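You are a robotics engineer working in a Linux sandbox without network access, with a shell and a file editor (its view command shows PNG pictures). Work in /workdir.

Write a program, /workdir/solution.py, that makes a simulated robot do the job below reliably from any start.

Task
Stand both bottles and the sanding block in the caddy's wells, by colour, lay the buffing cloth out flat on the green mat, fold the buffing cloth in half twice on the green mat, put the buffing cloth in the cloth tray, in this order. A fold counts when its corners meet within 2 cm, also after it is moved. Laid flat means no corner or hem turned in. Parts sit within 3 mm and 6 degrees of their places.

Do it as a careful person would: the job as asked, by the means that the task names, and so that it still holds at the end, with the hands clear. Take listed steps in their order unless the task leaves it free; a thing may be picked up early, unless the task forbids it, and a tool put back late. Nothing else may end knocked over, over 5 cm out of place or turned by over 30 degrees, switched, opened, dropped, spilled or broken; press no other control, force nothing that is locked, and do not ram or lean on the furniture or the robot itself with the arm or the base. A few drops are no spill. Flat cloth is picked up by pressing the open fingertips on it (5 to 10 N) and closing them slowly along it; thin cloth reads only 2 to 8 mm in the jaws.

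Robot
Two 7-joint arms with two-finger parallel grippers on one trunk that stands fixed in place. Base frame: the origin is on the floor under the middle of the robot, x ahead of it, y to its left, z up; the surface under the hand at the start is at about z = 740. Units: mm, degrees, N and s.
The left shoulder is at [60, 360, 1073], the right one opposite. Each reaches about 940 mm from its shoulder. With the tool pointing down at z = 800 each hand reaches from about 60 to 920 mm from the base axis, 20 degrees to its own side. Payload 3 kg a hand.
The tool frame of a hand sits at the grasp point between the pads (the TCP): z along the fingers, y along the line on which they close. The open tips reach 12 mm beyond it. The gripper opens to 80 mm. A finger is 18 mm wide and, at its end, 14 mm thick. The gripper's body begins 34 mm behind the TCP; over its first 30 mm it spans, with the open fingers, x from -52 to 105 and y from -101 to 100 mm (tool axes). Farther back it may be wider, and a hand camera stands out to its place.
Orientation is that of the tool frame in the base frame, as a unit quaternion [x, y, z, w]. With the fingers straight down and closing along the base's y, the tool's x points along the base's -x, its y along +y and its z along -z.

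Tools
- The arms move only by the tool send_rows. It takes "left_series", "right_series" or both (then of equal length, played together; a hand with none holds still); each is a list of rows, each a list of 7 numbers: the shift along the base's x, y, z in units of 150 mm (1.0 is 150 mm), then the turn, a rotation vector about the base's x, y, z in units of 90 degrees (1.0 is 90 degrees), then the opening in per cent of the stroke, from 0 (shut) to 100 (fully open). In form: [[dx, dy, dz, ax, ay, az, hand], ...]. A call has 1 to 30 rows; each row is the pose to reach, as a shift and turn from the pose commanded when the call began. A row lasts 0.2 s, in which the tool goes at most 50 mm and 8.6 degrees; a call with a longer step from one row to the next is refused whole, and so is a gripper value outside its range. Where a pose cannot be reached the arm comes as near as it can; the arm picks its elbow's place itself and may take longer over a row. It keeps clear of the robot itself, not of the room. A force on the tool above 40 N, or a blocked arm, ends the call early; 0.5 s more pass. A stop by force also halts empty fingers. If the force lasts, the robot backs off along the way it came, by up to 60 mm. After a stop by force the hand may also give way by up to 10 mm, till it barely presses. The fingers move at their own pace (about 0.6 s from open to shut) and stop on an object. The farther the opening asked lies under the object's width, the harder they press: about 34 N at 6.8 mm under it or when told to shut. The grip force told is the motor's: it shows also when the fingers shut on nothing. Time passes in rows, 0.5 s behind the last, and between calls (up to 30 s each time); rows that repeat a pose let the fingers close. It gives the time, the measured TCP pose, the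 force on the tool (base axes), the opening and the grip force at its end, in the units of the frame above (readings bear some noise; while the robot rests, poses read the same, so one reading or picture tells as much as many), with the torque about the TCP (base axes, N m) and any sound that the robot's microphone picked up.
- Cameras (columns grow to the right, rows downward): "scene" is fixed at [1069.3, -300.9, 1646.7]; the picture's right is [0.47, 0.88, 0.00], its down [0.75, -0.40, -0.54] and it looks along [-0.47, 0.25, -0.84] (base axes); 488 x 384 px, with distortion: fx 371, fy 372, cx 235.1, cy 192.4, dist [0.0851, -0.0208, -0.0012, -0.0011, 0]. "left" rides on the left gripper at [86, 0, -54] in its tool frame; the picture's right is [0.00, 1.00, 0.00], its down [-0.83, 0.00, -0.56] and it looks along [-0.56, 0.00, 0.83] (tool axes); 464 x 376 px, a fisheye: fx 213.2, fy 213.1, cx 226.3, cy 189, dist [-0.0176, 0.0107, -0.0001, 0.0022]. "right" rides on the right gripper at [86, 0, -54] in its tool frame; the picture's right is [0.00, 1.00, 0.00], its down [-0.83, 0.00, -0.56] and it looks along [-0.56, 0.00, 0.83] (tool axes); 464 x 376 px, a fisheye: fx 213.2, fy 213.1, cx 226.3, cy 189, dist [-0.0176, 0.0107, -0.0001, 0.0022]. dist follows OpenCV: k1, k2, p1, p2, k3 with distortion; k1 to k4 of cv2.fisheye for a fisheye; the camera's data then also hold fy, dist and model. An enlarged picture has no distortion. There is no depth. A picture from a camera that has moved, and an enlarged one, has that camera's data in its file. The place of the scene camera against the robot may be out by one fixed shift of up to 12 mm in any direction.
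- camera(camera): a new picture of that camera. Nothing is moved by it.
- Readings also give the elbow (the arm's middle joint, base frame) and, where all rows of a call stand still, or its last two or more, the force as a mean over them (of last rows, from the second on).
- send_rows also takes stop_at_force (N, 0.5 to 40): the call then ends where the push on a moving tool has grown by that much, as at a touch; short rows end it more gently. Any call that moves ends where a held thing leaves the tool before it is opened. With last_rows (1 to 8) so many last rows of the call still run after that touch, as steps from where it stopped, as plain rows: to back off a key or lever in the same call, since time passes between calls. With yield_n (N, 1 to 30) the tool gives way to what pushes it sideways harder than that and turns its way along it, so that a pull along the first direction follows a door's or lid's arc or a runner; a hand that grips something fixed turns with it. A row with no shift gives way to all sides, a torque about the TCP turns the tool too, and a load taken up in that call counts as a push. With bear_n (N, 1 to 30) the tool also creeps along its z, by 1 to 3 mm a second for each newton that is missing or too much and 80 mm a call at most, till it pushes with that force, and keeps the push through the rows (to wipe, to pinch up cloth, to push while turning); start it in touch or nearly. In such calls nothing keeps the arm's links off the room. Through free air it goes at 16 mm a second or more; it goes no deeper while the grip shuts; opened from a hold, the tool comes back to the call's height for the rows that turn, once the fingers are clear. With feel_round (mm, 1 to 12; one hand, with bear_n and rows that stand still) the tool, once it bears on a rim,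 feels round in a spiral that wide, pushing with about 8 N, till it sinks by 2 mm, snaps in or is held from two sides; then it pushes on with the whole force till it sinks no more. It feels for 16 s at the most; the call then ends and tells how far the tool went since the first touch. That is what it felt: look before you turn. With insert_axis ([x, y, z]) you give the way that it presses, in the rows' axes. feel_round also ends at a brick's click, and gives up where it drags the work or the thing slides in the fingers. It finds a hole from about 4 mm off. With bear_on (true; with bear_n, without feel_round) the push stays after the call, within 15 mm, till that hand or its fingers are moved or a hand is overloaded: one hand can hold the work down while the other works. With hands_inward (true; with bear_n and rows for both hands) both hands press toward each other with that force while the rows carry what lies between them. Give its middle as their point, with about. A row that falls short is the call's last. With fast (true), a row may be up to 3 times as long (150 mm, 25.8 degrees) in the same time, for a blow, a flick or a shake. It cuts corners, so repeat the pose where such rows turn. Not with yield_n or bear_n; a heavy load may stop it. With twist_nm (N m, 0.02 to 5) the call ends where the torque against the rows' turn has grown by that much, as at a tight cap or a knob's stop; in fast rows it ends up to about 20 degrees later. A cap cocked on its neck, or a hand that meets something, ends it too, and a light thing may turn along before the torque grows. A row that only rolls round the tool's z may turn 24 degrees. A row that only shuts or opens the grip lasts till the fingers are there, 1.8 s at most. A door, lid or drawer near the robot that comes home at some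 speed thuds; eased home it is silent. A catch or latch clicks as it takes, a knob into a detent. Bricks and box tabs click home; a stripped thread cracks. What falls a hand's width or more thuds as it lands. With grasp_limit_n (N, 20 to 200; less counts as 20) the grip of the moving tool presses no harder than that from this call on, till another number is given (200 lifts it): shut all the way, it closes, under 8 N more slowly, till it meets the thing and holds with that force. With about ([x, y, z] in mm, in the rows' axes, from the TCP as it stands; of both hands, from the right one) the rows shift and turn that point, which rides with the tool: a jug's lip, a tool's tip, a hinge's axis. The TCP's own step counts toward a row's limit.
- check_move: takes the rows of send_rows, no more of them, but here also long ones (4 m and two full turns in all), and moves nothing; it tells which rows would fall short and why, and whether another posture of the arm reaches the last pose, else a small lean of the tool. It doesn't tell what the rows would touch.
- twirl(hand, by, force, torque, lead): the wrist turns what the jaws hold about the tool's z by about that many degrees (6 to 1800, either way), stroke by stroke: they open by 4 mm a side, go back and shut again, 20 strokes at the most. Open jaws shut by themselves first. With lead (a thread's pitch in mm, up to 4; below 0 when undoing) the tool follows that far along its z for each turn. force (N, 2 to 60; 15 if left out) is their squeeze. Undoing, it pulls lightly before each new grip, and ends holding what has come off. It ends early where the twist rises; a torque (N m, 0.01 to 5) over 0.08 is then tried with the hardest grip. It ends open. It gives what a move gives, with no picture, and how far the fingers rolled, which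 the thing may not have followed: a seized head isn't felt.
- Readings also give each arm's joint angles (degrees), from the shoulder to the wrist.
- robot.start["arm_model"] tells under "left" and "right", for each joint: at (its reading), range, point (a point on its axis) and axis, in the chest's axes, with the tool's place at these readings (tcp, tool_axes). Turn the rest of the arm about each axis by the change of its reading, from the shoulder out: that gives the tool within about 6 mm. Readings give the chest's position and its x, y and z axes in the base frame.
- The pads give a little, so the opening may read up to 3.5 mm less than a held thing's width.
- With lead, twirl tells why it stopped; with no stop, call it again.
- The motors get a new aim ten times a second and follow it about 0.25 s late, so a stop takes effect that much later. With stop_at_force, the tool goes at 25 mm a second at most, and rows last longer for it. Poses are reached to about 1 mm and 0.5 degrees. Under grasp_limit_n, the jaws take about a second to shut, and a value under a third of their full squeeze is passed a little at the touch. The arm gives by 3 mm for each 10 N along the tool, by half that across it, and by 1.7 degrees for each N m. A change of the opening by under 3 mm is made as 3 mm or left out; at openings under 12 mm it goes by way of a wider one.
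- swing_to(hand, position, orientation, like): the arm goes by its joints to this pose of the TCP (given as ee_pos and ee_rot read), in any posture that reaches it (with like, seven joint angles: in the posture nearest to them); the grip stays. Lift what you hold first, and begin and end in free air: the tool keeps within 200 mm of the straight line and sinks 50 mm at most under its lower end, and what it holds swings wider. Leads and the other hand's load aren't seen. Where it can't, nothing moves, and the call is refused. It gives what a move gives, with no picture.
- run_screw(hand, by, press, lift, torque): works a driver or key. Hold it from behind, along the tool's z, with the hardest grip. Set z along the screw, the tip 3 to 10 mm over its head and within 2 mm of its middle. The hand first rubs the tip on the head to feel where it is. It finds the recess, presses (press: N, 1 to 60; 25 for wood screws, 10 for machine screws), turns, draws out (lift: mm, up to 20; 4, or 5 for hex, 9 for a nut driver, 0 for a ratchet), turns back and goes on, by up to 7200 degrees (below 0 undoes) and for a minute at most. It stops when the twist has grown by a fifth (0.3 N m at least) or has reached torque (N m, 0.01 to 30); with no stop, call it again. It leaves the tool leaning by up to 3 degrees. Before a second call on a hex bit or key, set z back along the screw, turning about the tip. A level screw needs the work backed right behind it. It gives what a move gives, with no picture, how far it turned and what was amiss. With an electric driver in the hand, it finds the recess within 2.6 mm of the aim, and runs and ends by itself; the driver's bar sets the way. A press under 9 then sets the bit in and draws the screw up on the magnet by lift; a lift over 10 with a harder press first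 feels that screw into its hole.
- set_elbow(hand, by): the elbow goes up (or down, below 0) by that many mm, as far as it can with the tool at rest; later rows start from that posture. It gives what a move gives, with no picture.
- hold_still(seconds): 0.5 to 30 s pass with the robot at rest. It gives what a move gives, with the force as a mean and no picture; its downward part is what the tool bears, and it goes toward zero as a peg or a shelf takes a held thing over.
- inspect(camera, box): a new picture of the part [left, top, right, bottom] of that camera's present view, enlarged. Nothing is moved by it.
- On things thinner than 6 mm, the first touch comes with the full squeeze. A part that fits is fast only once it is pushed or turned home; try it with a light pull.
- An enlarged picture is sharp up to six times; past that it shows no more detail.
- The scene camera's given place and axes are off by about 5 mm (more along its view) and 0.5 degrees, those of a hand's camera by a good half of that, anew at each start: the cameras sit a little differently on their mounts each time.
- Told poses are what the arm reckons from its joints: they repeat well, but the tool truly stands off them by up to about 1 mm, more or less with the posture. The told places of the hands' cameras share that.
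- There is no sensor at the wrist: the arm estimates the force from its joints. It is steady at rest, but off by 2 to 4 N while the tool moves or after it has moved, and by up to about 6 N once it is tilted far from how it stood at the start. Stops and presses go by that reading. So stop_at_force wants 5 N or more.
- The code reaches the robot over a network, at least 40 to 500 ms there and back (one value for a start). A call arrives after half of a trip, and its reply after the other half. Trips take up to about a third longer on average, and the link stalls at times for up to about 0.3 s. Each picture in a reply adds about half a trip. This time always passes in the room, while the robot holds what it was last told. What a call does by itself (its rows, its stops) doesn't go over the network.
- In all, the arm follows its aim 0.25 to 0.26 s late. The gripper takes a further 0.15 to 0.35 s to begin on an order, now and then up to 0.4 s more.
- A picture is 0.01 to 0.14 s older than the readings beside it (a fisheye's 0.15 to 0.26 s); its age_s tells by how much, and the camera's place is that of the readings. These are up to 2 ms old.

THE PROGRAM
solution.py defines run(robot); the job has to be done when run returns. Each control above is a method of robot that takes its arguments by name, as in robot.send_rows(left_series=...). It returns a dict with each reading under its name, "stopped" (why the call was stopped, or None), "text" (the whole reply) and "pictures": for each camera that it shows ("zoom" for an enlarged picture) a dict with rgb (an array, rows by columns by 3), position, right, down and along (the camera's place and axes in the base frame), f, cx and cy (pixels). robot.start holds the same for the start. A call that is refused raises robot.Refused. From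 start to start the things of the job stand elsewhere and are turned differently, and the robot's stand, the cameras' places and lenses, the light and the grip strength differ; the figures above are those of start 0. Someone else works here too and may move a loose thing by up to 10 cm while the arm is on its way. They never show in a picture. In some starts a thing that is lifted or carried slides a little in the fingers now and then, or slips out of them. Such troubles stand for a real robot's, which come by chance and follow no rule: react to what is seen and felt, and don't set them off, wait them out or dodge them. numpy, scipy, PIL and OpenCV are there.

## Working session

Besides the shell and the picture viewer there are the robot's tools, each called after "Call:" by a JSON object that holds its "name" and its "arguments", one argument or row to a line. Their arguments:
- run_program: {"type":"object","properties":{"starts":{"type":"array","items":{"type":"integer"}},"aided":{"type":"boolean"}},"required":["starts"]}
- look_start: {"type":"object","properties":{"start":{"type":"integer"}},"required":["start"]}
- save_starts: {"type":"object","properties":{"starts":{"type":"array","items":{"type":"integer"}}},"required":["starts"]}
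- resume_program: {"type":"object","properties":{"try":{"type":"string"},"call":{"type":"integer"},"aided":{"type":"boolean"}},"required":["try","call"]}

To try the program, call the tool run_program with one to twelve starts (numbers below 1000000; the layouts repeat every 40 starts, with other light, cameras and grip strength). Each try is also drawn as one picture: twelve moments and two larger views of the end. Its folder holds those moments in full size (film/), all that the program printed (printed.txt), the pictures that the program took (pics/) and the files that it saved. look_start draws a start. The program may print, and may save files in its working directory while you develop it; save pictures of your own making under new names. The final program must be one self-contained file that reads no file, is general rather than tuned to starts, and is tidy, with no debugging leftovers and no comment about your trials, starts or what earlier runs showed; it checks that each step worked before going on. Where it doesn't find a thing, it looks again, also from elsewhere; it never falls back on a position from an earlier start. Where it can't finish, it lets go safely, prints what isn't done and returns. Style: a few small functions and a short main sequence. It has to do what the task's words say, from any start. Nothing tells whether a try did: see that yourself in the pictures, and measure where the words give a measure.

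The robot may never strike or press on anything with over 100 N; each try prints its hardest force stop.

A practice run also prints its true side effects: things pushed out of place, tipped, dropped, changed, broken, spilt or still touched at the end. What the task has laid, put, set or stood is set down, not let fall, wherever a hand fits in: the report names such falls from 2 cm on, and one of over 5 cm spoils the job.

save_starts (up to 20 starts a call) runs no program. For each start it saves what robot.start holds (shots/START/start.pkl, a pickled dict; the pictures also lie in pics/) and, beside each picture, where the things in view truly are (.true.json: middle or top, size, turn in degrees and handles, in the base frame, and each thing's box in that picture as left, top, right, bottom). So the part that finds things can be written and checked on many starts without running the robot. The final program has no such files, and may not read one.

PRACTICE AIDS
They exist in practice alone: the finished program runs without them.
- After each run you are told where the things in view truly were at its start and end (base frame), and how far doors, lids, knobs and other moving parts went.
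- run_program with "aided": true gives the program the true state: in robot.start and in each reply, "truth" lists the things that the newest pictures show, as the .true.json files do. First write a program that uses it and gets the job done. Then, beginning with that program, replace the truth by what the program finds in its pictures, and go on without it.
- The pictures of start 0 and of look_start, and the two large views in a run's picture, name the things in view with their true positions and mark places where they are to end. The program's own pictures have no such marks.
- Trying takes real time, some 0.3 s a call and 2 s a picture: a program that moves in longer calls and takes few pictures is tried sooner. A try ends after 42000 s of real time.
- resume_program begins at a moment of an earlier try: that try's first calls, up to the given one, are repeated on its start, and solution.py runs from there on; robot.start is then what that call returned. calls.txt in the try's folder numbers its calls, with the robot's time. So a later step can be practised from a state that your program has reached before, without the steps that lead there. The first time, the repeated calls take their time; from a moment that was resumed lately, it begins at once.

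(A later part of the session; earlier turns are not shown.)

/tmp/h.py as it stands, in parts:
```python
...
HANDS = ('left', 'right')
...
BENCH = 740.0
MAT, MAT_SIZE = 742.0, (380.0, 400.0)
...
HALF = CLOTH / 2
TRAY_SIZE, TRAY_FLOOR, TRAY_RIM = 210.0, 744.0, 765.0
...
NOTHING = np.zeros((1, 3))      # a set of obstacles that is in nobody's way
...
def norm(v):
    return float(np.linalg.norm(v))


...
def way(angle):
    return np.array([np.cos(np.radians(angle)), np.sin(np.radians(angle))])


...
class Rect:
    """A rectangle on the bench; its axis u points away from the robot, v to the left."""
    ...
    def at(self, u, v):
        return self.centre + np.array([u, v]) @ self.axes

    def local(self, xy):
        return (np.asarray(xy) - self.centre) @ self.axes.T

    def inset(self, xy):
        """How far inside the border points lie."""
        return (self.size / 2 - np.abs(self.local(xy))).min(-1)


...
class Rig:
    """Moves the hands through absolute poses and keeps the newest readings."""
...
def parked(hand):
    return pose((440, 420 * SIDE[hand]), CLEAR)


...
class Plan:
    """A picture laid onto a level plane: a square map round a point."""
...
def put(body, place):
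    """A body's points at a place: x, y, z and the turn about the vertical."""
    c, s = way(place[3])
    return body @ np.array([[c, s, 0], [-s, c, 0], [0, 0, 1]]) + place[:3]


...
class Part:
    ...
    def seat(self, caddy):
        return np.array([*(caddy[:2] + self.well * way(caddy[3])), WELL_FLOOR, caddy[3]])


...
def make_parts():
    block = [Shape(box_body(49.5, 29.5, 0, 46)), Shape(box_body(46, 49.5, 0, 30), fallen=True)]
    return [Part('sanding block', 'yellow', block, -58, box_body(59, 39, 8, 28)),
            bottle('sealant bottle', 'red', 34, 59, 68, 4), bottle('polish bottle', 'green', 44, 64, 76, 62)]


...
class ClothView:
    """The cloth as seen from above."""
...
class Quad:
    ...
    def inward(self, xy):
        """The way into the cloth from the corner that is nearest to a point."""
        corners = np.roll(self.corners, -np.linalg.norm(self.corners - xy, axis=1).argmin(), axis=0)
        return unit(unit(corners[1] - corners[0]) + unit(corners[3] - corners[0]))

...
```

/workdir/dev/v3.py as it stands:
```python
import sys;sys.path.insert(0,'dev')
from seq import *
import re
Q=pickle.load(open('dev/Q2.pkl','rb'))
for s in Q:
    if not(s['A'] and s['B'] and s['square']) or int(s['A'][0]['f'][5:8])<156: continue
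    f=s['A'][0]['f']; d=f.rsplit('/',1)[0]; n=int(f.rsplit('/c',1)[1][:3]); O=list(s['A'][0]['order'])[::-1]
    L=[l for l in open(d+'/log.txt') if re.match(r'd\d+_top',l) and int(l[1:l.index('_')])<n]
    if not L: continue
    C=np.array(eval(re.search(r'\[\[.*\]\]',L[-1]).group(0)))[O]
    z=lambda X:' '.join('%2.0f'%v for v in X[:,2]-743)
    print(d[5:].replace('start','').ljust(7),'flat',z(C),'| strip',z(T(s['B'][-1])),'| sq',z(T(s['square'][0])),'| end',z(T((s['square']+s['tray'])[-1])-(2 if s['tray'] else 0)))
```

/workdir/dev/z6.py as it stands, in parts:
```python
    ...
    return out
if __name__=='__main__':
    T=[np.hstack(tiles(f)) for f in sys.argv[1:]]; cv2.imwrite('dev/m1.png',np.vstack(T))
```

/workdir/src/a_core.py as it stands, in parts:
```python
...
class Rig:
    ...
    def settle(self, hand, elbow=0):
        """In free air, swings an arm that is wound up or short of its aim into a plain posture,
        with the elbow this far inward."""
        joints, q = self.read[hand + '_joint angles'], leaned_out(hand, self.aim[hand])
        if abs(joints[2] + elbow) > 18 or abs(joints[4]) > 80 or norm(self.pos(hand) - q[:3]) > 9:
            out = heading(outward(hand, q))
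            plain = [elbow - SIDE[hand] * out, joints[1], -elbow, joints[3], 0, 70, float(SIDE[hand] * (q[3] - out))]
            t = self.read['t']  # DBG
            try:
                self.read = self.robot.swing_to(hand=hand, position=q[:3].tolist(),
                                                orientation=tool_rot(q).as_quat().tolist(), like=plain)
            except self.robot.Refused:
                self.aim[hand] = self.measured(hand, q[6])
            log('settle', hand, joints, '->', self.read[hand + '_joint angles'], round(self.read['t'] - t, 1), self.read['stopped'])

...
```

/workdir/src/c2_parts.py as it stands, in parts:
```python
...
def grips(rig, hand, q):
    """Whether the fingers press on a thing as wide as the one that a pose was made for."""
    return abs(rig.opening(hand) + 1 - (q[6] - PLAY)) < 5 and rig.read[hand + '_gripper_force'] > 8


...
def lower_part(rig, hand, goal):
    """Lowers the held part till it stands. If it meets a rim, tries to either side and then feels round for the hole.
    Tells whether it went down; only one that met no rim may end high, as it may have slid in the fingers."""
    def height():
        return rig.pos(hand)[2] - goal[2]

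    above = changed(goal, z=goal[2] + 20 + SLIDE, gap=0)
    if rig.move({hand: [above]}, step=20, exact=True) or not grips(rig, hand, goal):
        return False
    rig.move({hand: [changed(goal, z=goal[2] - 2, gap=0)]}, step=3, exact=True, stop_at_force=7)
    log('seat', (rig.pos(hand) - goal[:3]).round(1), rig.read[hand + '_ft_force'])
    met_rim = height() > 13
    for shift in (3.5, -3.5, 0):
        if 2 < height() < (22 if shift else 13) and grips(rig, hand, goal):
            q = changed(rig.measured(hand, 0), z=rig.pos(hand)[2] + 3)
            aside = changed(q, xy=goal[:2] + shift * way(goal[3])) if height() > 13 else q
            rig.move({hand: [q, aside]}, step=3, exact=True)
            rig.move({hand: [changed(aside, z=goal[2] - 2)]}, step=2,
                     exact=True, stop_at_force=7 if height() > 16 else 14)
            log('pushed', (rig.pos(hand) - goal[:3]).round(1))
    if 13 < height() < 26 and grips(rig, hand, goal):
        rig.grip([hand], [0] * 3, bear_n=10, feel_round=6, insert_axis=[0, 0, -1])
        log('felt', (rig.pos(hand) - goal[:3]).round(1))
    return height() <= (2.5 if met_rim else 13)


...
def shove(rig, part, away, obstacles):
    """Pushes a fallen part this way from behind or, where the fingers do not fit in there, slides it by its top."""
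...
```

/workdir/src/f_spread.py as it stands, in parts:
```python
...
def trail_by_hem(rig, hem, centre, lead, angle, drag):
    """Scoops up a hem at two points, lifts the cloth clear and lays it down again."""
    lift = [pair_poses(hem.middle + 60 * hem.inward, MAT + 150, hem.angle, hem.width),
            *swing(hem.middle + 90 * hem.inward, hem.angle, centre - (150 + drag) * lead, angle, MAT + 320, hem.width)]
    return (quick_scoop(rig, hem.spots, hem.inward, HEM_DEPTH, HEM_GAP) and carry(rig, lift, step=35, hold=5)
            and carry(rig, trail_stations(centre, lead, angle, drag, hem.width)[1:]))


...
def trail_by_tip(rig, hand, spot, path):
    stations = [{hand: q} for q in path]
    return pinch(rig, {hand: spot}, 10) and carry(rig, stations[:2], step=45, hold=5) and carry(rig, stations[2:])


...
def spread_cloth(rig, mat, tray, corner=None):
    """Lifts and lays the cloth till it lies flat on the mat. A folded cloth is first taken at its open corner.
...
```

```bash
cd /workdir && cat src/d1_clothsee.py; cat dev/ms.py; cat dev/u1.py; ls /tmp/g.py
```

```text
# ---------------------------------------------------------------- seeing the cloth

def cloth_mask(plan, mat):
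    """The largest orange patch of a map; on the mat, all that is not green belongs to it."""
    hue, sat, val = hsv(cv2.GaussianBlur(plan.rgb, (0, 0), 0.7))
    hue = np.where((val > 0.97) & (hue > 30), np.maximum(hue - 14, 30), hue)      # clipped red looks yellower
    orange = np.where((hue > 8) & (hue < 40) & (val > 0.08) & plan.seen, sat - 0.015 * (hue - 30), 0)
    patches = ndimage.binary_closing(ndimage.binary_opening(orange > 0.62, iterations=2), iterations=5)
    labels, count = ndimage.label(patches)
    if not count:
        return labels > 0
    core = labels == 1 + np.argmax(np.bincount(labels.ravel())[1:])
    inset = mat.inset(plan.points[:, :2]).reshape(hue.shape)
    green = ndimage.binary_opening((hue > 90) & (hue < 190) & (sat > 0.25) & (inset > -12))
    on_mat = np.zeros(hue.shape, np.uint8)
    if green.any():
        cv2.fillConvexPoly(on_mat, cv2.convexHull(cv2.findNonZero(green.astype(np.uint8))), 1)
    on_mat = ndimage.binary_erosion(on_mat, iterations=2) | (inset > 10)
    pale = on_mat & ((hue < 70) | (hue > 340)) & (val > 0.12) & (sat > 0.12) & plan.seen
    return ndimage.binary_fill_holes(ndimage.binary_dilation(core, iterations=40, mask=pale | (orange > 0.56)))


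def outline_of(plan, mask):
    """The mask's border, anticlockwise, a point every millimetre."""
    found = cv2.findContours(mask.astype(np.uint8), cv2.RETR_EXTERNAL, cv2.CHAIN_APPROX_NONE)[0]
    points = ndimage.gaussian_filter1d(plan.place(max(found, key=len)), 1.5, axis=0, mode='wrap')
    if cv2.contourArea(points.astype(np.float32), True) < 0:
        points = points[::-1]
    points = np.vstack([points, points[:1]])
    run = np.r_[0, np.cumsum(np.linalg.norm(np.diff(points, axis=0), axis=1))]
    return np.stack([np.interp(np.arange(0, run[-1]), run, c) for c in points.T], 1)


def fit_line(points):
    middle = points.mean(0)
    direction = np.linalg.svd(points - middle, full_matrices=False)[2][0]
    return middle, direction * np.sign(direction @ (points[-1] - points[0]))


def straight_run(points, slack=3.5):
    """How many of the points, from the first on, lie along one line."""
    count = 25
    while count + 5 < len(points):
        middle, direction = fit_line(points[6:count + 5])
        if np.abs((points[6:count + 5] - middle) @ left_of(direction)).max() > slack + count / 100:
            break
        count += 5
    return count


class Corner:
    """A convex point of the outline, with the two edges that leave it."""

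    def __init__(self, view, index, sharpness):
        ring = np.roll(view.outline, -index, axis=0)
        self.tip, self.sharpness = ring[0], sharpness
        self.sides = (ring, np.roll(ring[::-1], 1, axis=0))
        self.lengths = [straight_run(side[:340]) for side in self.sides]
        self.ways = [fit_line(side[6:min(n, 70)])[1] for side, n in zip(self.sides, self.lengths)]
        self.angle = (heading(self.ways[1]) - heading(self.ways[0])) % 360
        self.inward = unit(self.ways[0] + self.ways[1])
        self.lights = [np.roll(view.light, -index)[::sign] for sign in (1, -1)]
        self.light = [light[8:max(n - 15, 25)].mean() for light, n in zip(self.lights, self.lengths)]
        askew = max(0, abs(self.angle - 90) - 6, sharpness - 105)
        self.doubt = min(60, 2 * askew + 600 * max(0, 0.92 - min(self.light)))


class ClothView:
    """The cloth as seen from above."""

    def __init__(self, plan, mat):
        self.plan, self.mask = plan, cloth_mask(plan, mat)
        self.area = self.mask.sum() * plan.grain ** 2
        if self.area < 3000:
            raise Failed('the cloth is not in view')
        self.centre = np.array([plan.x[self.mask].mean(), plan.y[self.mask].mean()])
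        self.outline = outline_of(plan, self.mask)
        self.whole = ndimage.binary_erosion(plan.seen, iterations=8)[self.mask].all()
        ahead, behind = (np.roll(self.outline, n, axis=0) - self.outline for n in (-14, 14))
        chord = ahead - behind
        self.normal = chord[:, ::-1] * [1, -1] / np.linalg.norm(chord, axis=1, keepdims=True)
        value = cv2.GaussianBlur(plan.rgb[..., 1].astype(np.float32), (0, 0), 1.5)
        near, far = (plan.sample(value, self.outline + d * self.normal) for d in (6, 22))
        self.light = np.clip(near / np.maximum(far, 1), 0, 1.02)
        angle = np.degrees(np.arctan2(behind[:, 1], behind[:, 0]) - np.arctan2(ahead[:, 1], ahead[:, 0])) % 360
        sharp = (angle == ndimage.minimum_filter1d(angle, 25, mode='wrap')) & (angle < 145)
        self.corners = [Corner(self, i, angle[i]) for i in np.flatnonzero(sharp)]

    def curls(self):
        """How unevenly the cloth is lit just inside each point of its outline, as it is where a hem rolls up."""
        green, inner = self.plan.rgb[..., 1], ndimage.binary_erosion(self.mask, iterations=3).astype(np.float32)
        fine, broad = (cv2.GaussianBlur(green * inner, (0, 0), s) / (cv2.GaussianBlur(inner, (0, 0), s) + 1e-6)
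                       for s in (2, 25))
        band = np.array([self.plan.sample(fine / (broad + 1), self.outline - d * self.normal) for d in range(4, 23, 3)])
        return ndimage.uniform_filter1d(np.maximum(band.max(0), 1) - band.min(0), 11, mode='wrap')


class Quad:
    """Four straight sides fitted to an outline; the corners run anticlockwise from the near right one."""

    def __init__(self, outline):
        box = Rect(*np.array(cv2.minAreaRect(outline.astype(np.float32)), object)[[0, 2, 1]])
        corners = np.array([box.at(*(box.size / 2 * s)) for s in ((-1, -1), (1, -1), (1, 1), (-1, 1))])
        normals, offsets = [], []
        for a, b in zip(corners, np.roll(corners, -1, axis=0)):
            along, across = (outline - (a + b) / 2) @ unit(b - a), (outline - a) @ left_of(unit(b - a))
            near = outline[(np.abs(along) < 0.36 * norm(b - a)) & (across < 35)]
            point, direction = fit_line(near if len(near) > 0.4 * norm(b - a) else np.array([a, b]))
            normals.append(left_of(direction))
            offsets.append(left_of(direction) @ point)
        self.corners = np.array([np.linalg.lstsq([normals[i - 1], normals[i]], [offsets[i - 1], offsets[i]])[0]
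                                 for i in range(4)])
        self.outline, self.centre = outline, self.corners.mean(0)
        self.middles = (self.corners + np.roll(self.corners, -1, axis=0)) / 2
        self.spans = sorted(np.linalg.norm(self.middles[:2] - self.middles[2:], axis=1))
        self.blunt = max(np.linalg.norm(outline - c, axis=1).min() for c in self.corners)
        self.ragged = max(abs(cv2.pointPolygonTest(self.corners.astype(np.float32), p, True)) for p in outline[::3])
        log('  quad', self.corners.round().astype(int).tolist(), np.round(self.spans), round(self.blunt, 1), round(self.ragged, 1))

    def inward(self, xy):
        """The way into the cloth from the corner that is nearest to a point."""
        corners = np.roll(self.corners, -np.linalg.norm(self.corners - xy, axis=1).argmin(), axis=0)
        return unit(unit(corners[1] - corners[0]) + unit(corners[3] - corners[0]))

    def matches(self, short, long, slack):
        return max(*np.abs(np.subtract(self.spans, (short, long))), self.blunt, self.ragged) < slack


def look_down(rig, hand, xy, half, turn=0, height=1.9):
    """An enlarged picture of the bench round a point, taken from above."""
    out = outward(hand, xy)
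    for lean in range(-12, 40, 4):
        q = view_pose([*xy, MAT], max(height * half, 320), heading(out) - SIDE[hand] * turn, (lean + turn / 5) * out)
        if stretch(hand, q) < ARM_SPAN:
            break
    make_way(rig, hand)
    rig.move({hand: [changed(rig.aim[hand], z=max(rig.aim[hand][2], 950)), q]}, hold=1)
    rig.settle(hand)
    return picture(rig, hand, put(box_body(2 * half, 2 * half, 0, 0), [*xy, MAT, q[3]]))


def measure_mat(rig, hand, mat):
    """Views the mat from three sides, which also tells how the camera sits on the hand."""
    cams = [look_down(rig, hand, mat.centre, 260, *view) for view in ((150, 1.7), (75, 1.3), (0, 1.9))]
    views = [(cam, colour_mask(cam['rgb'], 'green'), box_body(*MAT_SIZE, 0, MAT - BENCH)) for cam in cams]
    place, share, mount = fit(views, [*mat.centre, BENCH, mat.angle], (16, 8, 4, 2), with_mount=True)
    log('mat', hand, place.round(1).tolist(), round(share, 2), mount.round(2).tolist())
    if share < 0.5:
        return mat
    rig.mount[hand] += mount
    return Rect(place, place[3], MAT_SIZE)


def see_cloth(rig, mat, xy, half=235):
    return ClothView(Plan(look_down(rig, nearer_hand(xy), xy, half), xy, half + 40, MAT + 2), mat)


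def find_cloth(rig, mat, tray):
    """A view of the whole cloth; it is looked for on the mat first, then round it."""
    for xy in (mat.at(-30, 0), tray.centre, mat.at(-230, 0), 2 * mat.centre - tray.centre, mat.at(150, 0)):
        try:
            view = see_cloth(rig, mat, xy)
            return view if view.whole else see_cloth(rig, mat, view.centre, 270)
        except Failed:
            continue
    raise Failed('the cloth was not found')
import sys,numpy as np,json
for l in sys.stdin:
    n,c=l.split(' ',1); C=np.array(json.loads(c),float); D=np.linalg.norm(C[:,None]-C,axis=2); X=np.linalg.norm((C[:,None]-C)[...,:2],axis=2)
    print(n,'3D %.1f xy %.1f'%(D.max(),X.max()),'neighbours',[round(D[i,(i+1)%4]) for i in range(4)],'diag',round(D[0,2]),round(D[1,3]),'from mean %.1f'%np.linalg.norm(C-C.mean(0),axis=1).max())
"""replay the top views of an unaided run: u1.py run matx maty matangle"""
import sys,glob,json,re,numpy as np,cv2
sys.path.insert(0,'/tmp'); from g import *
run=sys.argv[1]; mat=Rect((float(sys.argv[2]),float(sys.argv[3])),wrap(float(sys.argv[4]),90),MAT_SIZE)
_c=[float(l.split()[1]) for l in open(f'runs/{run}/calls.txt') if l.split()[3] in ('camera','inspect')]; T=dict(zip(sorted({int(f.split('/')[-1].split('_')[0]) for f in glob.glob(f'runs/{run}/pics/*.png')})[1:],_c))
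tiles=[]
for f in sorted(glob.glob(f'runs/{run}/pics/*.json'),key=lambda f:int(f.split('/')[-1].split('_')[0])):
    n=int(f.split('/')[-1].split('_')[0]); c=json.load(open(f)); c={k:np.array(v) if isinstance(v,list) else v for k,v in c.items()}
    if 'dist' in c and c['dist'] is not None: continue
    c['rgb']=cv2.imread(f[:-4]+'png')[:,:,::-1].copy(); h,w=c['rgb'].shape[:2]
    ray=c['along']+c['right']*(w/2-c['cx'])/c['f']+c['down']*(h/2-c['cy'])/c['f']; p=c['position']+ray*(MAT-c['position'][2])/ray[2]
    d=norm(p-c['position'])
    if abs(norm(c['position']-[*mat.at(-30,0),MAT])-446.5)>3: continue
    try: v=ClothView(Plan(c,mat.at(-30,0),275,MAT+2),mat)
    except Failed: continue
    if v.plan.seen.mean()<0.7: continue
    q=Quad(v.outline); on=np.mean(mat.inset(v.plan.points[v.mask.ravel(),:2])>0)
    im=cv2.resize(v.plan.rgb[50:-50,50:-50,::-1],(170,170),interpolation=cv2.INTER_AREA)
    cv2.putText(im,f'{T.get(n,0):.0f}',(2,12),0,.4,(255,255,255),1)
    if q.blunt<40: cv2.putText(im,f'{q.spans[0]:.0f} {q.spans[1]:.0f} b{q.blunt:.0f} r{q.ragged:.0f}',(2,152),0,.42,(0,0,0),1); cv2.putText(im,f'a{v.area/CLOTH**2:.3f} m{on:.2f}',(2,166),0,.42,(0,0,0),1)
    tiles.append(im)
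print(len(tiles)); k=10
tiles+=[0*tiles[0]]*(-len(tiles)%k); R=[np.hstack(tiles[i:i+k]) for i in range(0,len(tiles),k)]
cv2.imwrite('dev/m1.png',np.vstack(R[:8])); len(R)>8 and cv2.imwrite('dev/m2.png',np.vstack(R[8:]))
/tmp/g.py
```

```bash
cd /workdir && grep -n "def dbg(" -A8 dev/dbg.py; cp old/final_v3.py /tmp/v3.py; sed -n 1,60p src/c1_partsee.py
```

```text
11:def dbg(rig, name, view=None):
12-    _n[0] += 1; n = f'd{_n[0]:02d}_{name}'
13-    if view is None:
14-        c = np.mean([rig.pos(h) for h in HANDS if rig.aim[h][6] < 1] or [np.array([650, 0, 800])], 0)
15-        r = rig.robot.inspect(camera='scene', box=_box(rig, put(box_body(340, 340, 742, c[2] + 30), [c[0], c[1], 0, 0])))
16-        cv2.imwrite(n + '.png', r['pictures']['zoom']['rgb'][:, :, ::-1]); t = truth(r, 'buffing cloth')
17-    else:
18-        t = rig.__dict__.get('truth_cloth')
19-        pickle.dump((view.plan.cam, t, view.plan.origin + view.plan.x.shape[0] * view.plan.grain / 2, rig.__dict__.get('mat_dbg')), open(n + '.pkl', 'wb'))


# ---------------------------------------------------------------- seeing the caddy and its parts

WELL_FLOOR, WELL_RIM = BENCH + 8, BENCH + 28
PLATE = box_body(190, 72, 0, 8)
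ELBOW_IN = 40           # the elbow is swung toward the mat, away from what stands beyond the caddy


class Shape:
    """One way in which a part can rest: its coloured body, and its convex pieces with 1 for the coloured ones.
    A fallen part has its top toward its own x."""

    def __init__(self, body, pieces=None, fallen=False):
        self.body, self.pieces, self.fallen = body, pieces or [(body, 1)], fallen
        self.size, self.top = np.ptp(body, axis=0), max(p[:, 2].max() for p, _ in self.pieces)
        self.round = len(body) > 8 and not fallen
        if len(body) > 8:
            self.skin = np.vstack([p[1::4] for p, _ in self.pieces] + [body[::6]])
        else:
            self.skin = np.array([(2 * a + b) / 3 for a in body[1::2] for b in body[1::2]])


class Part:
    """A thing for the caddy, with its well's place along the caddy and that well's sleeve."""

    def __init__(self, name, colour, shapes, well, sleeve):
        self.name, self.colour, self.shapes, self.well = name, colour, shapes, well
        self.sleeve = sleeve + [well, 0, 0]
        self.shape, self.place, self.upset, self.failed = shapes[0], None, False, []

    def seat(self, caddy):
        return np.array([*(caddy[:2] + self.well * way(caddy[3])), WELL_FLOOR, caddy[3]])


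def bottle(name, colour, width, label, shoulder, well):
    def lying(points):
        return points[:, ::-1] + [-shoulder / 2, 0, width / 2]

    body = round_body(width, 1, shoulder)
    pieces = [(round_body(width, 0, 31), 1), (round_body(width, 31, label), 0),
              (round_body(width, label, shoulder), 1), (round_body(22, shoulder + 8, shoulder + 24), 0)]
    shapes = [Shape(body, pieces), Shape(lying(body), [(lying(p), c) for p, c in pieces], True)]
    return Part(name, colour, shapes, well, round_body(width + 9.8, 8, 28))


def make_parts():
    block = [Shape(box_body(49.5, 29.5, 0, 46)), Shape(box_body(46, 49.5, 0, 30), fallen=True)]
    return [Part('sanding block', 'yellow', block, -58, box_body(59, 39, 8, 28)),
            bottle('sealant bottle', 'red', 34, 59, 68, 4), bottle('polish bottle', 'green', 44, 64, 76, 62)]


def likeness(cam, mask, pieces):
    """How well a colour's mask agrees with pieces that are put in their places, from 0 to 1."""
    drawn, near = np.zeros((2, *mask.shape), np.uint8)
    for distance, points, shade in sorted(((norm(p.mean(0) - cam['position']), p, c) for p, c in pieces),
                                          key=lambda e: -e[0]):
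        hull = cv2.convexHull(np.clip(project(cam, points), -999, 999).round().astype(np.int32))
        cv2.fillConvexPoly(drawn, hull, shade)
        cv2.polylines(cv2.fillConvexPoly(near, hull, 1), [hull], True, 1, int(12 * cam['f'] / distance) + 1)
```

```bash
cd /workdir && cat > dev/mock1.py <<'EOF'
import sys,glob,pickle,time,numpy as np
sys.path.insert(0,'/tmp'); import v3; from v3 import *
class Mock:
    class Refused(Exception): pass
    def __init__(s):
        s.p={h:parked(h)[:3].copy() for h in HANDS}; s.r={h:Rot.from_quat([0,1,0,0]) for h in HANDS}; s.o={h:80 for h in HANDS}; s.t=0; s.start=s.read(); s.log=[]
    def read(s):
        d={'t':s.t,'stopped':None}
        for h in HANDS: d.update({h+'_ee_pos':s.p[h].tolist(),h+'_ee_rot':s.r[h].as_quat().tolist(),h+'_opening':s.o[h],h+'_joint angles':[0]*7,h+'_ft_force':[0,0,10],h+'_moment':[0,0,0],h+'_gripper_force':30})
        return d
    def send_rows(s,**k):
        for h in HANDS:
            if h+'_series' in k:
                R=np.array(k[h+'_series']); assert len(R)<=30; D=np.diff(np.vstack([[0]*7,R]),axis=0)
                assert np.linalg.norm(D[:,:3],axis=1).max()*150<50
                s.p[h]=s.p[h]+150*R[-1,:3]; s.r[h]=Rot.from_rotvec(90*R[-1,3:6],degrees=True)*s.r[h]; s.o[h]=max(3,.8*R[-1,6]); s.log.append((h,s.p[h].round()))
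        s.t+=.2*len(R)+.5
        return s.read()
    def swing_to(s,hand,position,orientation,like): s.p[hand]=np.array(position); s.r[hand]=Rot.from_quat(orientation); return s.read()
class Stop(Exception): pass
def obst(mat,tray):
    parts=make_parts(); sd=-np.sign(mat.local(tray.centre)[1]); caddy=np.array([*mat.at(-70*sd,270*sd),BENCH,mat.angle+90+90*sd])
    return np.vstack([put(p.shape.skin,p.seat(caddy)) for p in parts]+[[[*tray.at(*p),TRAY_RIM] for t in np.linspace(-105,105,15) for e in (-105,105) for p in ((t,e),(e,t))]])
if __name__=='__main__':
  for run in sys.argv[1:]:
    F=sorted(glob.glob(f'runs/{run}/d*_*.pkl'),key=lambda f:int(f.split('/d')[-1].split('_')[0]))
    def load(f):
        cam,t,c,m=pickle.load(open(f,'rb')); mat=Rect(*m); return ClothView(Plan(cam,c,275,MAT+2),mat),mat
    last,mat=load(F[-1]); tray=Rect(last.centre,mat.angle,(210,210))
    S=[f for f in F if f.endswith('_s.pkl')]
    for f in [S[0],S[2],S[-1]]+[f for f in F if 'topc' in f][:2]:
        v,_=load(f); rb=Mock(); rig=Rig(rb); rig.obstacles=obst(mat,tray); what=[]
        def fc(*a):
            if what: raise Stop
            return v
        v3.find_cloth=fc
        v3.trail_by_tip=lambda rig,h,s,p:what.append(('tip',h,mat.local(s[:2]).round(),round(tray.inset(s[:2])),trail_by_tip(rig,h,s,p))) or True
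        v3.trail_by_hem=lambda rig,hem,*l:what.append(('hem',hem.whole,hem.inward.round(1),l[1].round(1),trail_by_hem(rig,hem,*l))) or True
        t0=time.time(); side=np.sign(mat.local(tray.centre)[1])
        try: spread_cloth(rig,mat,tray,(tray.at(-74,-side*74) if f==S[-1] else mat.at(-190,-side*HALF)) if f in S else None); what.append('flat')
        except Stop: pass
        print(f,what,round(time.time()-t0,1))
  rb=Mock(); rig=Rig(rb); p=make_parts()[2]; p.shape=p.shapes[1]; p.place=np.array([600,300,BENCH,30.]); shove(rig,p,way(120),NOTHING); print(rb.log)
EOF
timeout 200 python3 dev/mock1.py 198_start166 198_start203
```

```text
runs/198_start166/d40_s.pkl [('tip', 'right', array([-72., 138.]), -412, True)] 2.2
runs/198_start166/d48_s.pkl [('tip', 'right', array([-80., 133.]), -407, True)] 2.2
runs/198_start166/d55_s.pkl [('tip', 'right', array([  -0., -343.]), 69, True)] 2.2
runs/198_start166/d21_topc.pkl [('hem', True, array([1. , 0.2]), array([0.9, 0.5]), True)] 3.9
runs/198_start166/d22_topc.pkl ['flat'] 2.3
runs/198_start203/d24_s.pkl [('tip', 'right', array([-108.,  114.]), -71, True)] 2.7
runs/198_start203/d32_s.pkl [('tip', 'right', array([-89., -18.]), 60, True)] 2.6
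runs/198_start203/d86_s.pkl [('tip', 'right', array([-118.,  -31.]), 72, True)] 2.5
runs/198_start203/d18_topc.pkl [('tip', 'right', array([-132.,  124.]), -82, True)] 2.9
runs/198_start203/d19_topc.pkl [('tip', 'right', array([-137.,  123.]), -81, True)] 2.6
[('left', array([623., 260., 900.])), ('left', array([623., 260., 779.])), ('left', array([623., 260., 771.])), ('left', array([593., 312., 772.])), ('left', array([593., 312., 838.])), ('left', array([ 440.,  420., 1190.])), ('right', array([ 440., -420., 1190.]))]
```

```bash
cd /workdir && python3 dev/final.py && cmp solution.py old/final_v3.py && cp -r src src_bak201 && ls runs | grep -E "start(266|268|271|3[2-9])$"
```

```text
undefined set()
unused ['_', '__init__']
2100 lines; over 130: 0
```

Call:
{"name": "run_program", "arguments": {
  "starts": [30,266,268,271,32,33,34,35,36,37,38,39]
}}

```text
start 30: the program ran to its end; ended at 1123 s after 483 calls; force stops 1, the hardest at 56 N; side effects: none; picture: runs/201_start30/film.png
truly, at the start (base frame, mm): polish bottle middle [938.0, -256.0, 790.0], turned 154.0 degrees; sealant bottle middle [631.0, -279.0, 786.0], turned 54.0 degrees; sanding block middle [633.0, -394.0, 763.0], turned -133.0 degrees; buffing cloth middle [656.0, -22.0, 763.0], its own corners [[695.0, -62.0, 743.0], [742.0, -19.0, 756.0], [583.0, -43.0, 743.0], [629.0, -110.0, 743.0]], 23% lying open; green mat top [674.0, 1.0, 742.0], turned 98.0 degrees; cloth tray top [681.0, 376.0, 744.0], turned 69.0 degrees; right lamp cluster middle [626.0, -596.0, 804.0], turned 98.0 degrees; cloth tray middle [681.0, 376.0, 752.0], turned 69.0 degrees; red plug middle [714.0, -513.0, 746.0], turned 98.0 degrees; polishing caddy middle [779.0, -258.0, 754.0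], turned -172.0 degrees; red plug middle [721.0, -563.0, 746.0], turned 98.0 degrees; blue plug middle [727.0, -612.0, 746.0], turned 98.0 degrees
truly, at the end (base frame, mm): polish bottle middle [841.0, -250.0, 798.0], turned 117.0 degrees; sealant bottle middle [783.0, -256.0, 794.0], turned 4.0 degrees; sanding block middle [722.0, -264.0, 771.0], turned 7.0 degrees; buffing cloth middle [702.0, 389.0, 749.0], its own corners [[621.0, 336.0, 750.0], [617.0, 341.0, 749.0], [619.0, 347.0, 752.0], [614.0, 333.0, 754.0]], 27% lying open; green mat top [674.0, 1.0, 742.0], turned 98.0 degrees; cloth tray top [681.0, 376.0, 744.0], turned 69.0 degrees

start 266: the program ran to its end; ended at 2832 s after 1166 calls; force stops 0; side effects: none; picture: runs/201_start266/film.png
truly, at the start (base frame, mm): polish bottle middle [475.0, 428.0, 790.0], turned 77.0 degrees; sealant bottle middle [833.0, 437.0, 786.0], turned -165.0 degrees; sanding block middle [586.0, 488.0, 763.0], turned -88.0 degrees; buffing cloth middle [797.0, 172.0, 761.0], its own corners [[745.0, 157.0, 743.0], [750.0, 91.0, 751.0], [830.0, 226.0, 743.0], [739.0, 252.0, 743.0]], 24% lying open; green mat top [752.0, 103.0, 742.0], turned -79.0 degrees; cloth tray top [729.0, -265.0, 744.0], turned -97.0 degrees; red test lead middle [564.0, 618.0, 742.0]; polishing caddy middle [634.0, 356.0, 754.0], turned 11.0 degrees; red plug middle [686.0, 615.0, 746.0], turned -79.0 degrees; cloth tray middle [729.0, -265.0, 752.0], turned -97.0 degrees; blue test lead middle [546.0, 716.0, 742.0]; red plug middle [677.0, 664.0, 746.0], turned -79.0 degrees; blue plug middle [668.0, 713.0, 746.0], turned -79.0 degrees; right lamp cluster middle [769.0, 701.0, 804.0], turned -79.0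 degrees; blue plug middle [658.0, 762.0, 746.0], turned -79.0 degrees
truly, at the end (base frame, mm): polish bottle middle [574.0, 345.0, 798.0], turned 62.0 degrees; sealant bottle middle [631.0, 355.0, 794.0], turned -61.0 degrees; sanding block middle [692.0, 366.0, 771.0], turned -170.0 degrees; buffing cloth middle [738.0, -276.0, 750.0], its own corners [[682.0, -188.0, 756.0], [692.0, -189.0, 750.0], [688.0, -194.0, 747.0], [696.0, -193.0, 760.0]], 25% lying open; green mat top [752.0, 103.0, 742.0], turned -79.0 degrees; cloth tray top [729.0, -265.0, 744.0], turned -97.0 degrees
Spreading the cloth anew: the cloth is not folded in half.
Spreading the cloth anew: a corner of the cloth is turned in.
Not done: folding and stowing the cloth (it lies in the tray, but its corners do not seem to meet).

start 268: the program ran to its end; ended at 2121 s after 926 calls; force stops 1, the hardest at 40 N; side effects: none; picture: runs/201_start268/film.png
truly, at the start (base frame, mm): polish bottle middle [951.0, -292.0, 790.0], turned 47.0 degrees; sealant bottle middle [528.0, -245.0, 786.0], turned 46.0 degrees; sanding block middle [652.0, -371.0, 763.0], turned -78.0 degrees; buffing cloth middle [745.0, 80.0, 762.0], its own corners [[803.0, 76.0, 743.0], [822.0, 148.0, 754.0], [673.0, 68.0, 753.0], [783.0, -6.0, 745.0]], 27% lying open; green mat top [725.0, 62.0, 742.0], turned 80.0 degrees; cloth tray top [782.0, 423.0, 744.0], turned 70.0 degrees; wiring chart middle [309.0, -669.0, 930.0], turned 80.0 degrees; breakout box middle [462.0, -695.0, 786.0], turned 80.0 degrees; left lamp cluster middle [437.0, -899.0, 804.0], turned 80.0 degrees; green plug middle [579.0, -639.0, 746.0], turned 80.0 degrees; right lamp cluster middle [504.0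, -494.0, 804.0], turned 80.0 degrees; blue plug middle [588.0, -589.0, 746.0], turned 80.0 degrees; cloth tray middle [782.0, 423.0, 752.0], turned 70.0 degrees; blue plug middle [596.0, -540.0, 746.0], turned 80.0 degrees; red plug middle [604.0, -491.0, 746.0], turned 80.0 degrees; blue test lead middle [709.0, -585.0, 742.0]
truly, at the end (base frame, mm): polish bottle middle [810.0, -226.0, 798.0], turned -13.0 degrees; sealant bottle middle [752.0, -217.0, 794.0], turned -59.0 degrees; sanding block middle [691.0, -207.0, 771.0], turned 171.0 degrees; buffing cloth middle [801.0, 434.0, 750.0], its own corners [[720.0, 382.0, 762.0], [720.0, 377.0, 756.0], [723.0, 381.0, 748.0], [720.0, 378.0, 745.0]], 25% lying open; green mat top [725.0, 62.0, 742.0], turned 80.0 degrees; cloth tray top [782.0, 423.0, 744.0], turned 70.0 degrees; right lamp cluster middle [504.0, -494.0, 804.0], turned 80.0 degrees; wiring chart middle [311.0, -677.0, 930.0], turned 80.0 degrees
Spreading the cloth anew: the cloth is not folded in half.
Spreading the cloth anew: the cloth is not folded in half.

start 271: the program ran to its end; ended at 999 s after 446 calls; force stops 0; side effects: none; picture: runs/201_start271/film.png
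truly, at the start (base frame, mm): polish bottle middle [439.0, 486.0, 790.0], turned 163.0 degrees; sealant bottle middle [758.0, 559.0, 786.0], turned -156.0 degrees; sanding block middle [553.0, 611.0, 763.0], turned 149.0 degrees; buffing cloth middle [706.0, 212.0, 760.0], its own corners [[648.0, 202.0, 743.0], [646.0, 123.0, 752.0], [716.0, 244.0, 758.0], [685.0, 301.0, 745.0]], 24% lying open; green mat top [708.0, 167.0, 742.0], turned -78.0 degrees; cloth tray top [636.0, -193.0, 744.0], turned -72.0 degrees; polishing caddy middle [585.0, 417.0, 754.0], turned 12.0 degrees; cloth tray middle [636.0, -193.0, 752.0], turned -72.0 degrees; red test lead middle [510.0, 677.0, 742.0]; red plug middle [632.0, 677.0, 746.0], turned -78.0 degrees; red plug middle [622.0, 726.0, 746.0], turned -78.0 degrees
truly, at the end (base frame, mm): polish bottle middle [525.0, 405.0, 798.0], turned 162.0 degrees; sealant bottle middle [580.0, 416.0, 794.0], turned -137.0 degrees; sanding block middle [641.0, 429.0, 771.0], turned 12.0 degrees; buffing cloth middle [650.0, -202.0, 749.0], its own corners [[562.0, -160.0, 749.0], [564.0, -154.0, 745.0], [570.0, -145.0, 748.0], [563.0, -149.0, 745.0]], 26% lying open; green mat top [708.0, 167.0, 742.0], turned -78.0 degrees; cloth tray top [636.0, -193.0, 744.0], turned -72.0 degrees

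start 32: the program ran to its end; ended at 979 s after 433 calls; force stops 0; side effects: none; picture: runs/201_start32/film.png
truly, at the start (base frame, mm): polish bottle middle [555.0, 341.0, 790.0], turned -171.0 degrees; sealant bottle middle [741.0, 282.0, 786.0], turned -76.0 degrees; sanding block middle [740.0, 202.0, 763.0], turned 61.0 degrees; buffing cloth middle [687.0, -19.0, 760.0], its own corners [[632.0, -11.0, 743.0], [608.0, -90.0, 751.0], [740.0, 15.0, 744.0], [679.0, 80.0, 745.0]], 25% lying open; green mat top [683.0, -68.0, 742.0], turned -88.0 degrees; cloth tray top [730.0, -425.0, 744.0], turned -96.0 degrees; polishing caddy middle [604.0, 200.0, 754.0], turned 2.0 degrees; red plug middle [694.0, 448.0, 746.0], turned -88.0 degrees; cloth tray middle [730.0, -425.0, 752.0], turned -96.0 degrees; red test lead middle [575.0, 469.0, 742.0]; red plug middle [693.0, 498.0, 746.0], turned -88.0 degrees; right lamp cluster middle [790.0, 521.0, 804.0], turned -88.0 degrees
truly, at the end (base frame, mm): polish bottle middle [542.0, 198.0, 798.0], turned -146.0 degrees; sealant bottle middle [600.0, 199.0, 794.0], turned -39.0 degrees; sanding block middle [662.0, 202.0, 771.0], turned -178.0 degrees; buffing cloth middle [733.0, -439.0, 750.0], its own corners [[677.0, -355.0, 745.0], [674.0, -362.0, 748.0], [679.0, -356.0, 754.0], [677.0, -361.0, 760.0]], 25% lying open; green mat top [683.0, -68.0, 742.0], turned -88.0 degrees; cloth tray top [730.0, -425.0, 744.0], turned -96.0 degrees

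start 33: the program ran to its end; ended at 2739 s after 1064 calls; force stops 0; side effects: none; picture: runs/201_start33/film.png
truly, at the start (base frame, mm): polish bottle middle [609.0, 408.0, 790.0], turned -81.0 degrees; sealant bottle middle [775.0, 403.0, 786.0], turned -68.0 degrees; sanding block middle [690.0, 441.0, 763.0], turned 131.0 degrees; buffing cloth middle [701.0, 74.0, 763.0], its own corners [[633.0, 135.0, 743.0], [610.0, 42.0, 758.0], [788.0, 82.0, 749.0], [746.0, 163.0, 752.0]], 24% lying open; green mat top [669.0, 31.0, 742.0], turned -86.0 degrees; cloth tray top [691.0, -327.0, 744.0], turned -100.0 degrees; polishing caddy middle [581.0, 296.0, 754.0], turned 4.0 degrees; red plug middle [661.0, 547.0, 746.0], turned -86.0 degrees; red test lead middle [541.0, 564.0, 742.0]; cloth tray middle [691.0, -327.0, 752.0], turned -100.0 degrees; red plug middle [658.0, 597.0, 746.0], turned -86.0 degrees; right lamp cluster middle [754.0, 624.0, 804.0], turned -86.0 degrees
truly, at the end (base frame, mm): polish bottle middle [518.0, 291.0, 798.0], turned -105.0 degrees; sealant bottle middle [576.0, 294.0, 794.0], turned -33.0 degrees; sanding block middle [637.0, 299.0, 771.0], turned 4.0 degrees; buffing cloth middle [699.0, -329.0, 749.0], its own corners [[649.0, -246.0, 747.0], [647.0, -250.0, 747.0], [650.0, -249.0, 763.0], [655.0, -240.0, 745.0]], 27% lying open; green mat top [669.0, 31.0, 742.0], turned -86.0 degrees; cloth tray top [691.0, -327.0, 744.0], turned -100.0 degrees
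Spreading the cloth anew: the corners of the folded cloth do not meet.

start 34: the program ran to its end; ended at 798 s after 364 calls; force stops 0; side effects: none; picture: runs/201_start34/film.png
truly, at the start (base frame, mm): polish bottle middle [923.0, -329.0, 790.0], turned 32.0 degrees; sealant bottle middle [511.0, -314.0, 786.0], turned -101.0 degrees; sanding block middle [611.0, -317.0, 763.0], turned 160.0 degrees; buffing cloth middle [755.0, -5.0, 763.0], its own corners [[795.0, -40.0, 743.0], [845.0, 33.0, 752.0], [697.0, -43.0, 747.0], [717.0, -102.0, 744.0]], 21% lying open; green mat top [731.0, 60.0, 742.0], turned 80.0 degrees; cloth tray top [813.0, 406.0, 744.0], turned 73.0 degrees; wiring chart middle [305.0, -666.0, 930.0], turned 80.0 degrees; breakout box middle [458.0, -694.0, 786.0], turned 80.0 degrees; right lamp cluster middle [503.0, -493.0, 804.0], turned 80.0 degrees; left lamp cluster middle [430.0, -897.0, 804.0], turned 80.0 degrees; green plug middle [576.0, -639.0, 746.0], turned 80.0 degrees; blue plug middle [585.0, -589.0, 746.0], turned 80.0 degrees; blue plug middle [594.0, -540.0, 746.0], turned 80.0 degrees; cloth tray middle [813.0, 406.0, 752.0], turned 73.0 degrees
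truly, at the end (base frame, mm): polish bottle middle [813.0, -229.0, 798.0], turned 71.0 degrees; sealant bottle middle [756.0, -220.0, 794.0], turned 15.0 degrees; sanding block middle [694.0, -208.0, 771.0], turned -10.0 degrees; buffing cloth middle [827.0, 417.0, 751.0], its own corners [[740.0, 383.0, 756.0], [740.0, 367.0, 751.0], [728.0, 388.0, 746.0], [738.0, 371.0, 745.0]], 26% lying open; green mat top [731.0, 60.0, 742.0], turned 80.0 degrees; cloth tray top [813.0, 406.0, 744.0], turned 73.0 degrees; right lamp cluster middle [503.0, -493.0, 804.0], turned 80.0 degrees; wiring chart middle [305.0, -666.0, 930.0], turned 80.0 degrees

start 35: the program ran to its end; ended at 1139 s after 459 calls; force stops 0; side effects: none; picture: runs/201_start35/film.png
truly, at the start (base frame, mm): polish bottle middle [680.0, -431.0, 790.0], turned -103.0 degrees; sealant bottle middle [501.0, -255.0, 786.0], turned -129.0 degrees; sanding block middle [691.0, -326.0, 763.0], turned -160.0 degrees; buffing cloth middle [650.0, 55.0, 763.0], its own corners [[693.0, 2.0, 743.0], [736.0, 58.0, 763.0], [573.0, 48.0, 746.0], [574.0, -1.0, 753.0]], 22% lying open; green mat top [650.0, 34.0, 742.0], turned 88.0 degrees; cloth tray top [691.0, 387.0, 744.0], turned 78.0 degrees; right lamp cluster middle [500.0, -545.0, 804.0], turned 88.0 degrees; red plug middle [601.0, -479.0, 746.0], turned 88.0 degrees; red plug middle [599.0, -529.0, 746.0], turned 88.0 degrees; polishing caddy middle [709.0, -239.0, 754.0], turned 178.0 degrees; blue plug middle [597.0, -579.0, 746.0], turned 88.0 degrees; cloth tray middle [691.0, 387.0, 752.0], turned 78.0 degrees; red test lead middle [719.0, -509.0, 742.0]; blue test lead middle [715.0, -609.0, 742.0]
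truly, at the end (base frame, mm): polish bottle middle [770.0, -241.0, 798.0], turned -86.0 degrees; sealant bottle middle [713.0, -238.0, 794.0], turned 134.0 degrees; sanding block middle [651.0, -237.0, 771.0], turned 178.0 degrees; buffing cloth middle [704.0, 397.0, 748.0], its own corners [[626.0, 338.0, 753.0], [628.0, 331.0, 746.0], [629.0, 331.0, 745.0], [625.0, 339.0, 745.0]], 26% lying open; green mat top [650.0, 34.0, 742.0], turned 88.0 degrees; cloth tray top [691.0, 387.0, 744.0], turned 78.0 degrees; right lamp cluster middle [500.0, -545.0, 804.0], turned 88.0 degrees; wiring chart middle [328.0, -743.0, 930.0], turned 88.0 degrees

start 36: the program ran to its end; ended at 1841 s after 779 calls; force stops 3, the hardest at 54 N; side effects: none; picture: runs/201_start36/film.png
truly, at the start (base frame, mm): polish bottle middle [924.0, -205.0, 790.0], turned -140.0 degrees; sealant bottle middle [688.0, -302.0, 786.0], turned -174.0 degrees; sanding block middle [813.0, -318.0, 763.0], turned 84.0 degrees; buffing cloth middle [624.0, 48.0, 763.0], its own corners [[660.0, 9.0, 743.0], [716.0, 60.0, 763.0], [581.0, 30.0, 757.0], [554.0, -12.0, 744.0]], 21% lying open; green mat top [639.0, 74.0, 742.0], turned 94.0 degrees; cloth tray top [749.0, 424.0, 744.0], turned 89.0 degrees; wiring chart middle [403.0, -734.0, 930.0], turned 94.0 degrees; breakout box middle [558.0, -723.0, 786.0], turned 94.0 degrees; cloth tray middle [749.0, 424.0, 752.0], turned 89.0 degrees; left lamp cluster middle [581.0, -927.0, 804.0], turned 94.0 degrees; right lamp cluster middle [553.0, -518.0, 804.0], turned 94.0 degrees; green plug middle [659.0, -641.0, 746.0], turned 94.0 degrees; blue plug middle [656.0, -591.0, 746.0], turned 94.0 degrees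; blue plug middle [653.0, -542.0, 746.0], turned 94.0 degrees
truly, at the end (base frame, mm): polish bottle middle [789.0, -186.0, 798.0], turned -179.0 degrees; sealant bottle middle [731.0, -191.0, 794.0], turned 153.0 degrees; sanding block middle [669.0, -195.0, 771.0], turned 5.0 degrees; buffing cloth middle [756.0, 437.0, 749.0], its own corners [[691.0, 359.0, 751.0], [693.0, 366.0, 763.0], [692.0, 363.0, 745.0], [695.0, 360.0, 750.0]], 24% lying open; green mat top [639.0, 74.0, 742.0], turned 94.0 degrees; cloth tray top [749.0, 424.0, 744.0], turned 89.0 degrees; right lamp cluster middle [553.0, -518.0, 804.0], turned 94.0 degrees; wiring chart middle [403.0, -734.0, 930.0], turned 94.0 degrees
Spreading the cloth anew: a corner of the cloth is turned in.

start 37: the program ran to its end; ended at 952 s after 406 calls; force stops 1, the hardest at 47 N; side effects: none; picture: runs/201_start37/film.png
truly, at the start (base frame, mm): polish bottle middle [878.0, -264.0, 790.0], turned -18.0 degrees; sealant bottle middle [569.0, -363.0, 786.0], turned -76.0 degrees; sanding block middle [631.0, -310.0, 763.0], turned -163.0 degrees; buffing cloth middle [638.0, 125.0, 762.0], its own corners [[696.0, 120.0, 743.0], [708.0, 194.0, 761.0], [611.0, 65.0, 746.0], [651.0, 33.0, 743.0]], 22% lying open; green mat top [640.0, 80.0, 742.0], turned 95.0 degrees; cloth tray top [557.0, 422.0, 744.0], turned 85.0 degrees; red plug middle [660.0, -435.0, 746.0], turned 95.0 degrees; right lamp cluster middle [569.0, -514.0, 804.0], turned 95.0 degrees; polishing caddy middle [735.0, -182.0, 754.0], turned -175.0 degrees; red plug middle [665.0, -485.0, 746.0], turned 95.0 degrees; red test lead middle [781.0, -449.0, 742.0]; blue plug middle [669.0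, -535.0, 746.0], turned 95.0 degrees; blue plug middle [674.0, -585.0, 746.0], turned 95.0 degrees; blue test lead middle [790.0, -549.0, 742.0]; cloth tray middle [557.0, 422.0, 752.0], turned 85.0 degrees; green plug middle [678.0, -634.0, 746.0], turned 95.0 degrees
truly, at the end (base frame, mm): polish bottle middle [797.0, -177.0, 798.0], turned 18.0 degrees; sealant bottle middle [739.0, -181.0, 794.0], turned 23.0 degrees; sanding block middle [678.0, -187.0, 771.0], turned -175.0 degrees; buffing cloth middle [577.0, 428.0, 753.0], its own corners [[520.0, 343.0, 746.0], [516.0, 353.0, 752.0], [521.0, 345.0, 753.0], [549.0, 341.0, 751.0]], 23% lying open; green mat top [640.0, 80.0, 742.0], turned 95.0 degrees; cloth tray top [557.0, 422.0, 744.0], turned 85.0 degrees; right lamp cluster middle [569.0, -514.0, 804.0], turned 95.0 degrees; wiring chart middle [425.0, -733.0, 930.0], turned 95.0 degrees

start 38: the program ran to its end; ended at 924 s after 393 calls; force stops 0; side effects: none; picture: runs/201_start38/film.png
truly, at the start (base frame, mm): polish bottle middle [505.0, 343.0, 790.0], turned -47.0 degrees; sealant bottle middle [722.0, 505.0, 786.0], turned -85.0 degrees; sanding block middle [485.0, 424.0, 763.0], turned -98.0 degrees; buffing cloth middle [736.0, 66.0, 761.0], its own corners [[684.0, 47.0, 743.0], [680.0, -18.0, 764.0], [788.0, 129.0, 743.0], [731.0, 167.0, 749.0]], 24% lying open; green mat top [734.0, 95.0, 742.0], turned -88.0 degrees; cloth tray top [775.0, -274.0, 744.0], turned -111.0 degrees; polishing caddy middle [653.0, 362.0, 754.0], turned 2.0 degrees; cloth tray middle [775.0, -274.0, 752.0], turned -111.0 degrees
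truly, at the end (base frame, mm): polish bottle middle [592.0, 360.0, 798.0], turned -33.0 degrees; sealant bottle middle [649.0, 362.0, 794.0], turned -60.0 degrees; sanding block middle [711.0, 364.0, 771.0], turned -178.0 degrees; buffing cloth middle [776.0, -290.0, 749.0], its own corners [[739.0, -202.0, 757.0], [742.0, -193.0, 754.0], [746.0, -196.0, 746.0], [742.0, -196.0, 745.0]], 26% lying open; green mat top [734.0, 95.0, 742.0], turned -88.0 degrees; cloth tray top [775.0, -274.0, 744.0], turned -111.0 degrees

start 39: the program ran to its end; ended at 1684 s after 689 calls; force stops 0; side effects: none; picture: runs/201_start39/film.png
truly, at the start (base frame, mm): polish bottle middle [442.0, 201.0, 790.0], turned -15.0 degrees; sealant bottle middle [743.0, 250.0, 786.0], turned 169.0 degrees; sanding block middle [645.0, 215.0, 763.0], turned 36.0 degrees; buffing cloth middle [710.0, -166.0, 763.0], its own corners [[658.0, -150.0, 743.0], [646.0, -230.0, 767.0], [730.0, -136.0, 749.0], [741.0, -60.0, 747.0]], 19% lying open; green mat top [709.0, -158.0, 742.0], turned -88.0 degrees; cloth tray top [608.0, -529.0, 744.0], turned -56.0 degrees; polishing caddy middle [631.0, 110.0, 754.0], turned 2.0 degrees; red plug middle [722.0, 358.0, 746.0], turned -88.0 degrees; red test lead middle [603.0, 380.0, 742.0]; red plug middle [721.0, 408.0, 746.0], turned -88.0 degrees; right lamp cluster middle [818.0, 431.0, 804.0], turned -88.0 degrees; blue plug middle [719.0, 458.0, 746.0], turned -88.0 degrees; blue test lead middle [600.0, 480.0, 742.0]; blue plug middle [718.0, 508.0, 746.0], turned -88.0 degrees; cloth tray middle [608.0, -529.0, 752.0], turned -56.0 degrees; green plug middle [717.0, 558.0, 746.0], turned -88.0 degrees
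truly, at the end (base frame, mm): polish bottle middle [569.0, 108.0, 798.0], turned -90.0 degrees; sealant bottle middle [627.0, 110.0, 794.0], turned -141.0 degrees; sanding block middle [689.0, 112.0, 771.0], turned 2.0 degrees; buffing cloth middle [616.0, -528.0, 749.0], its own corners [[520.0, -509.0, 748.0], [523.0, -508.0, 745.0], [524.0, -502.0, 746.0], [519.0, -497.0, 753.0]], 27% lying open; green mat top [709.0, -158.0, 742.0], turned -88.0 degrees; cloth tray top [608.0, -529.0, 744.0], turned -56.0 degrees
Spreading the cloth anew: the corners of the folded cloth do not meet.
```

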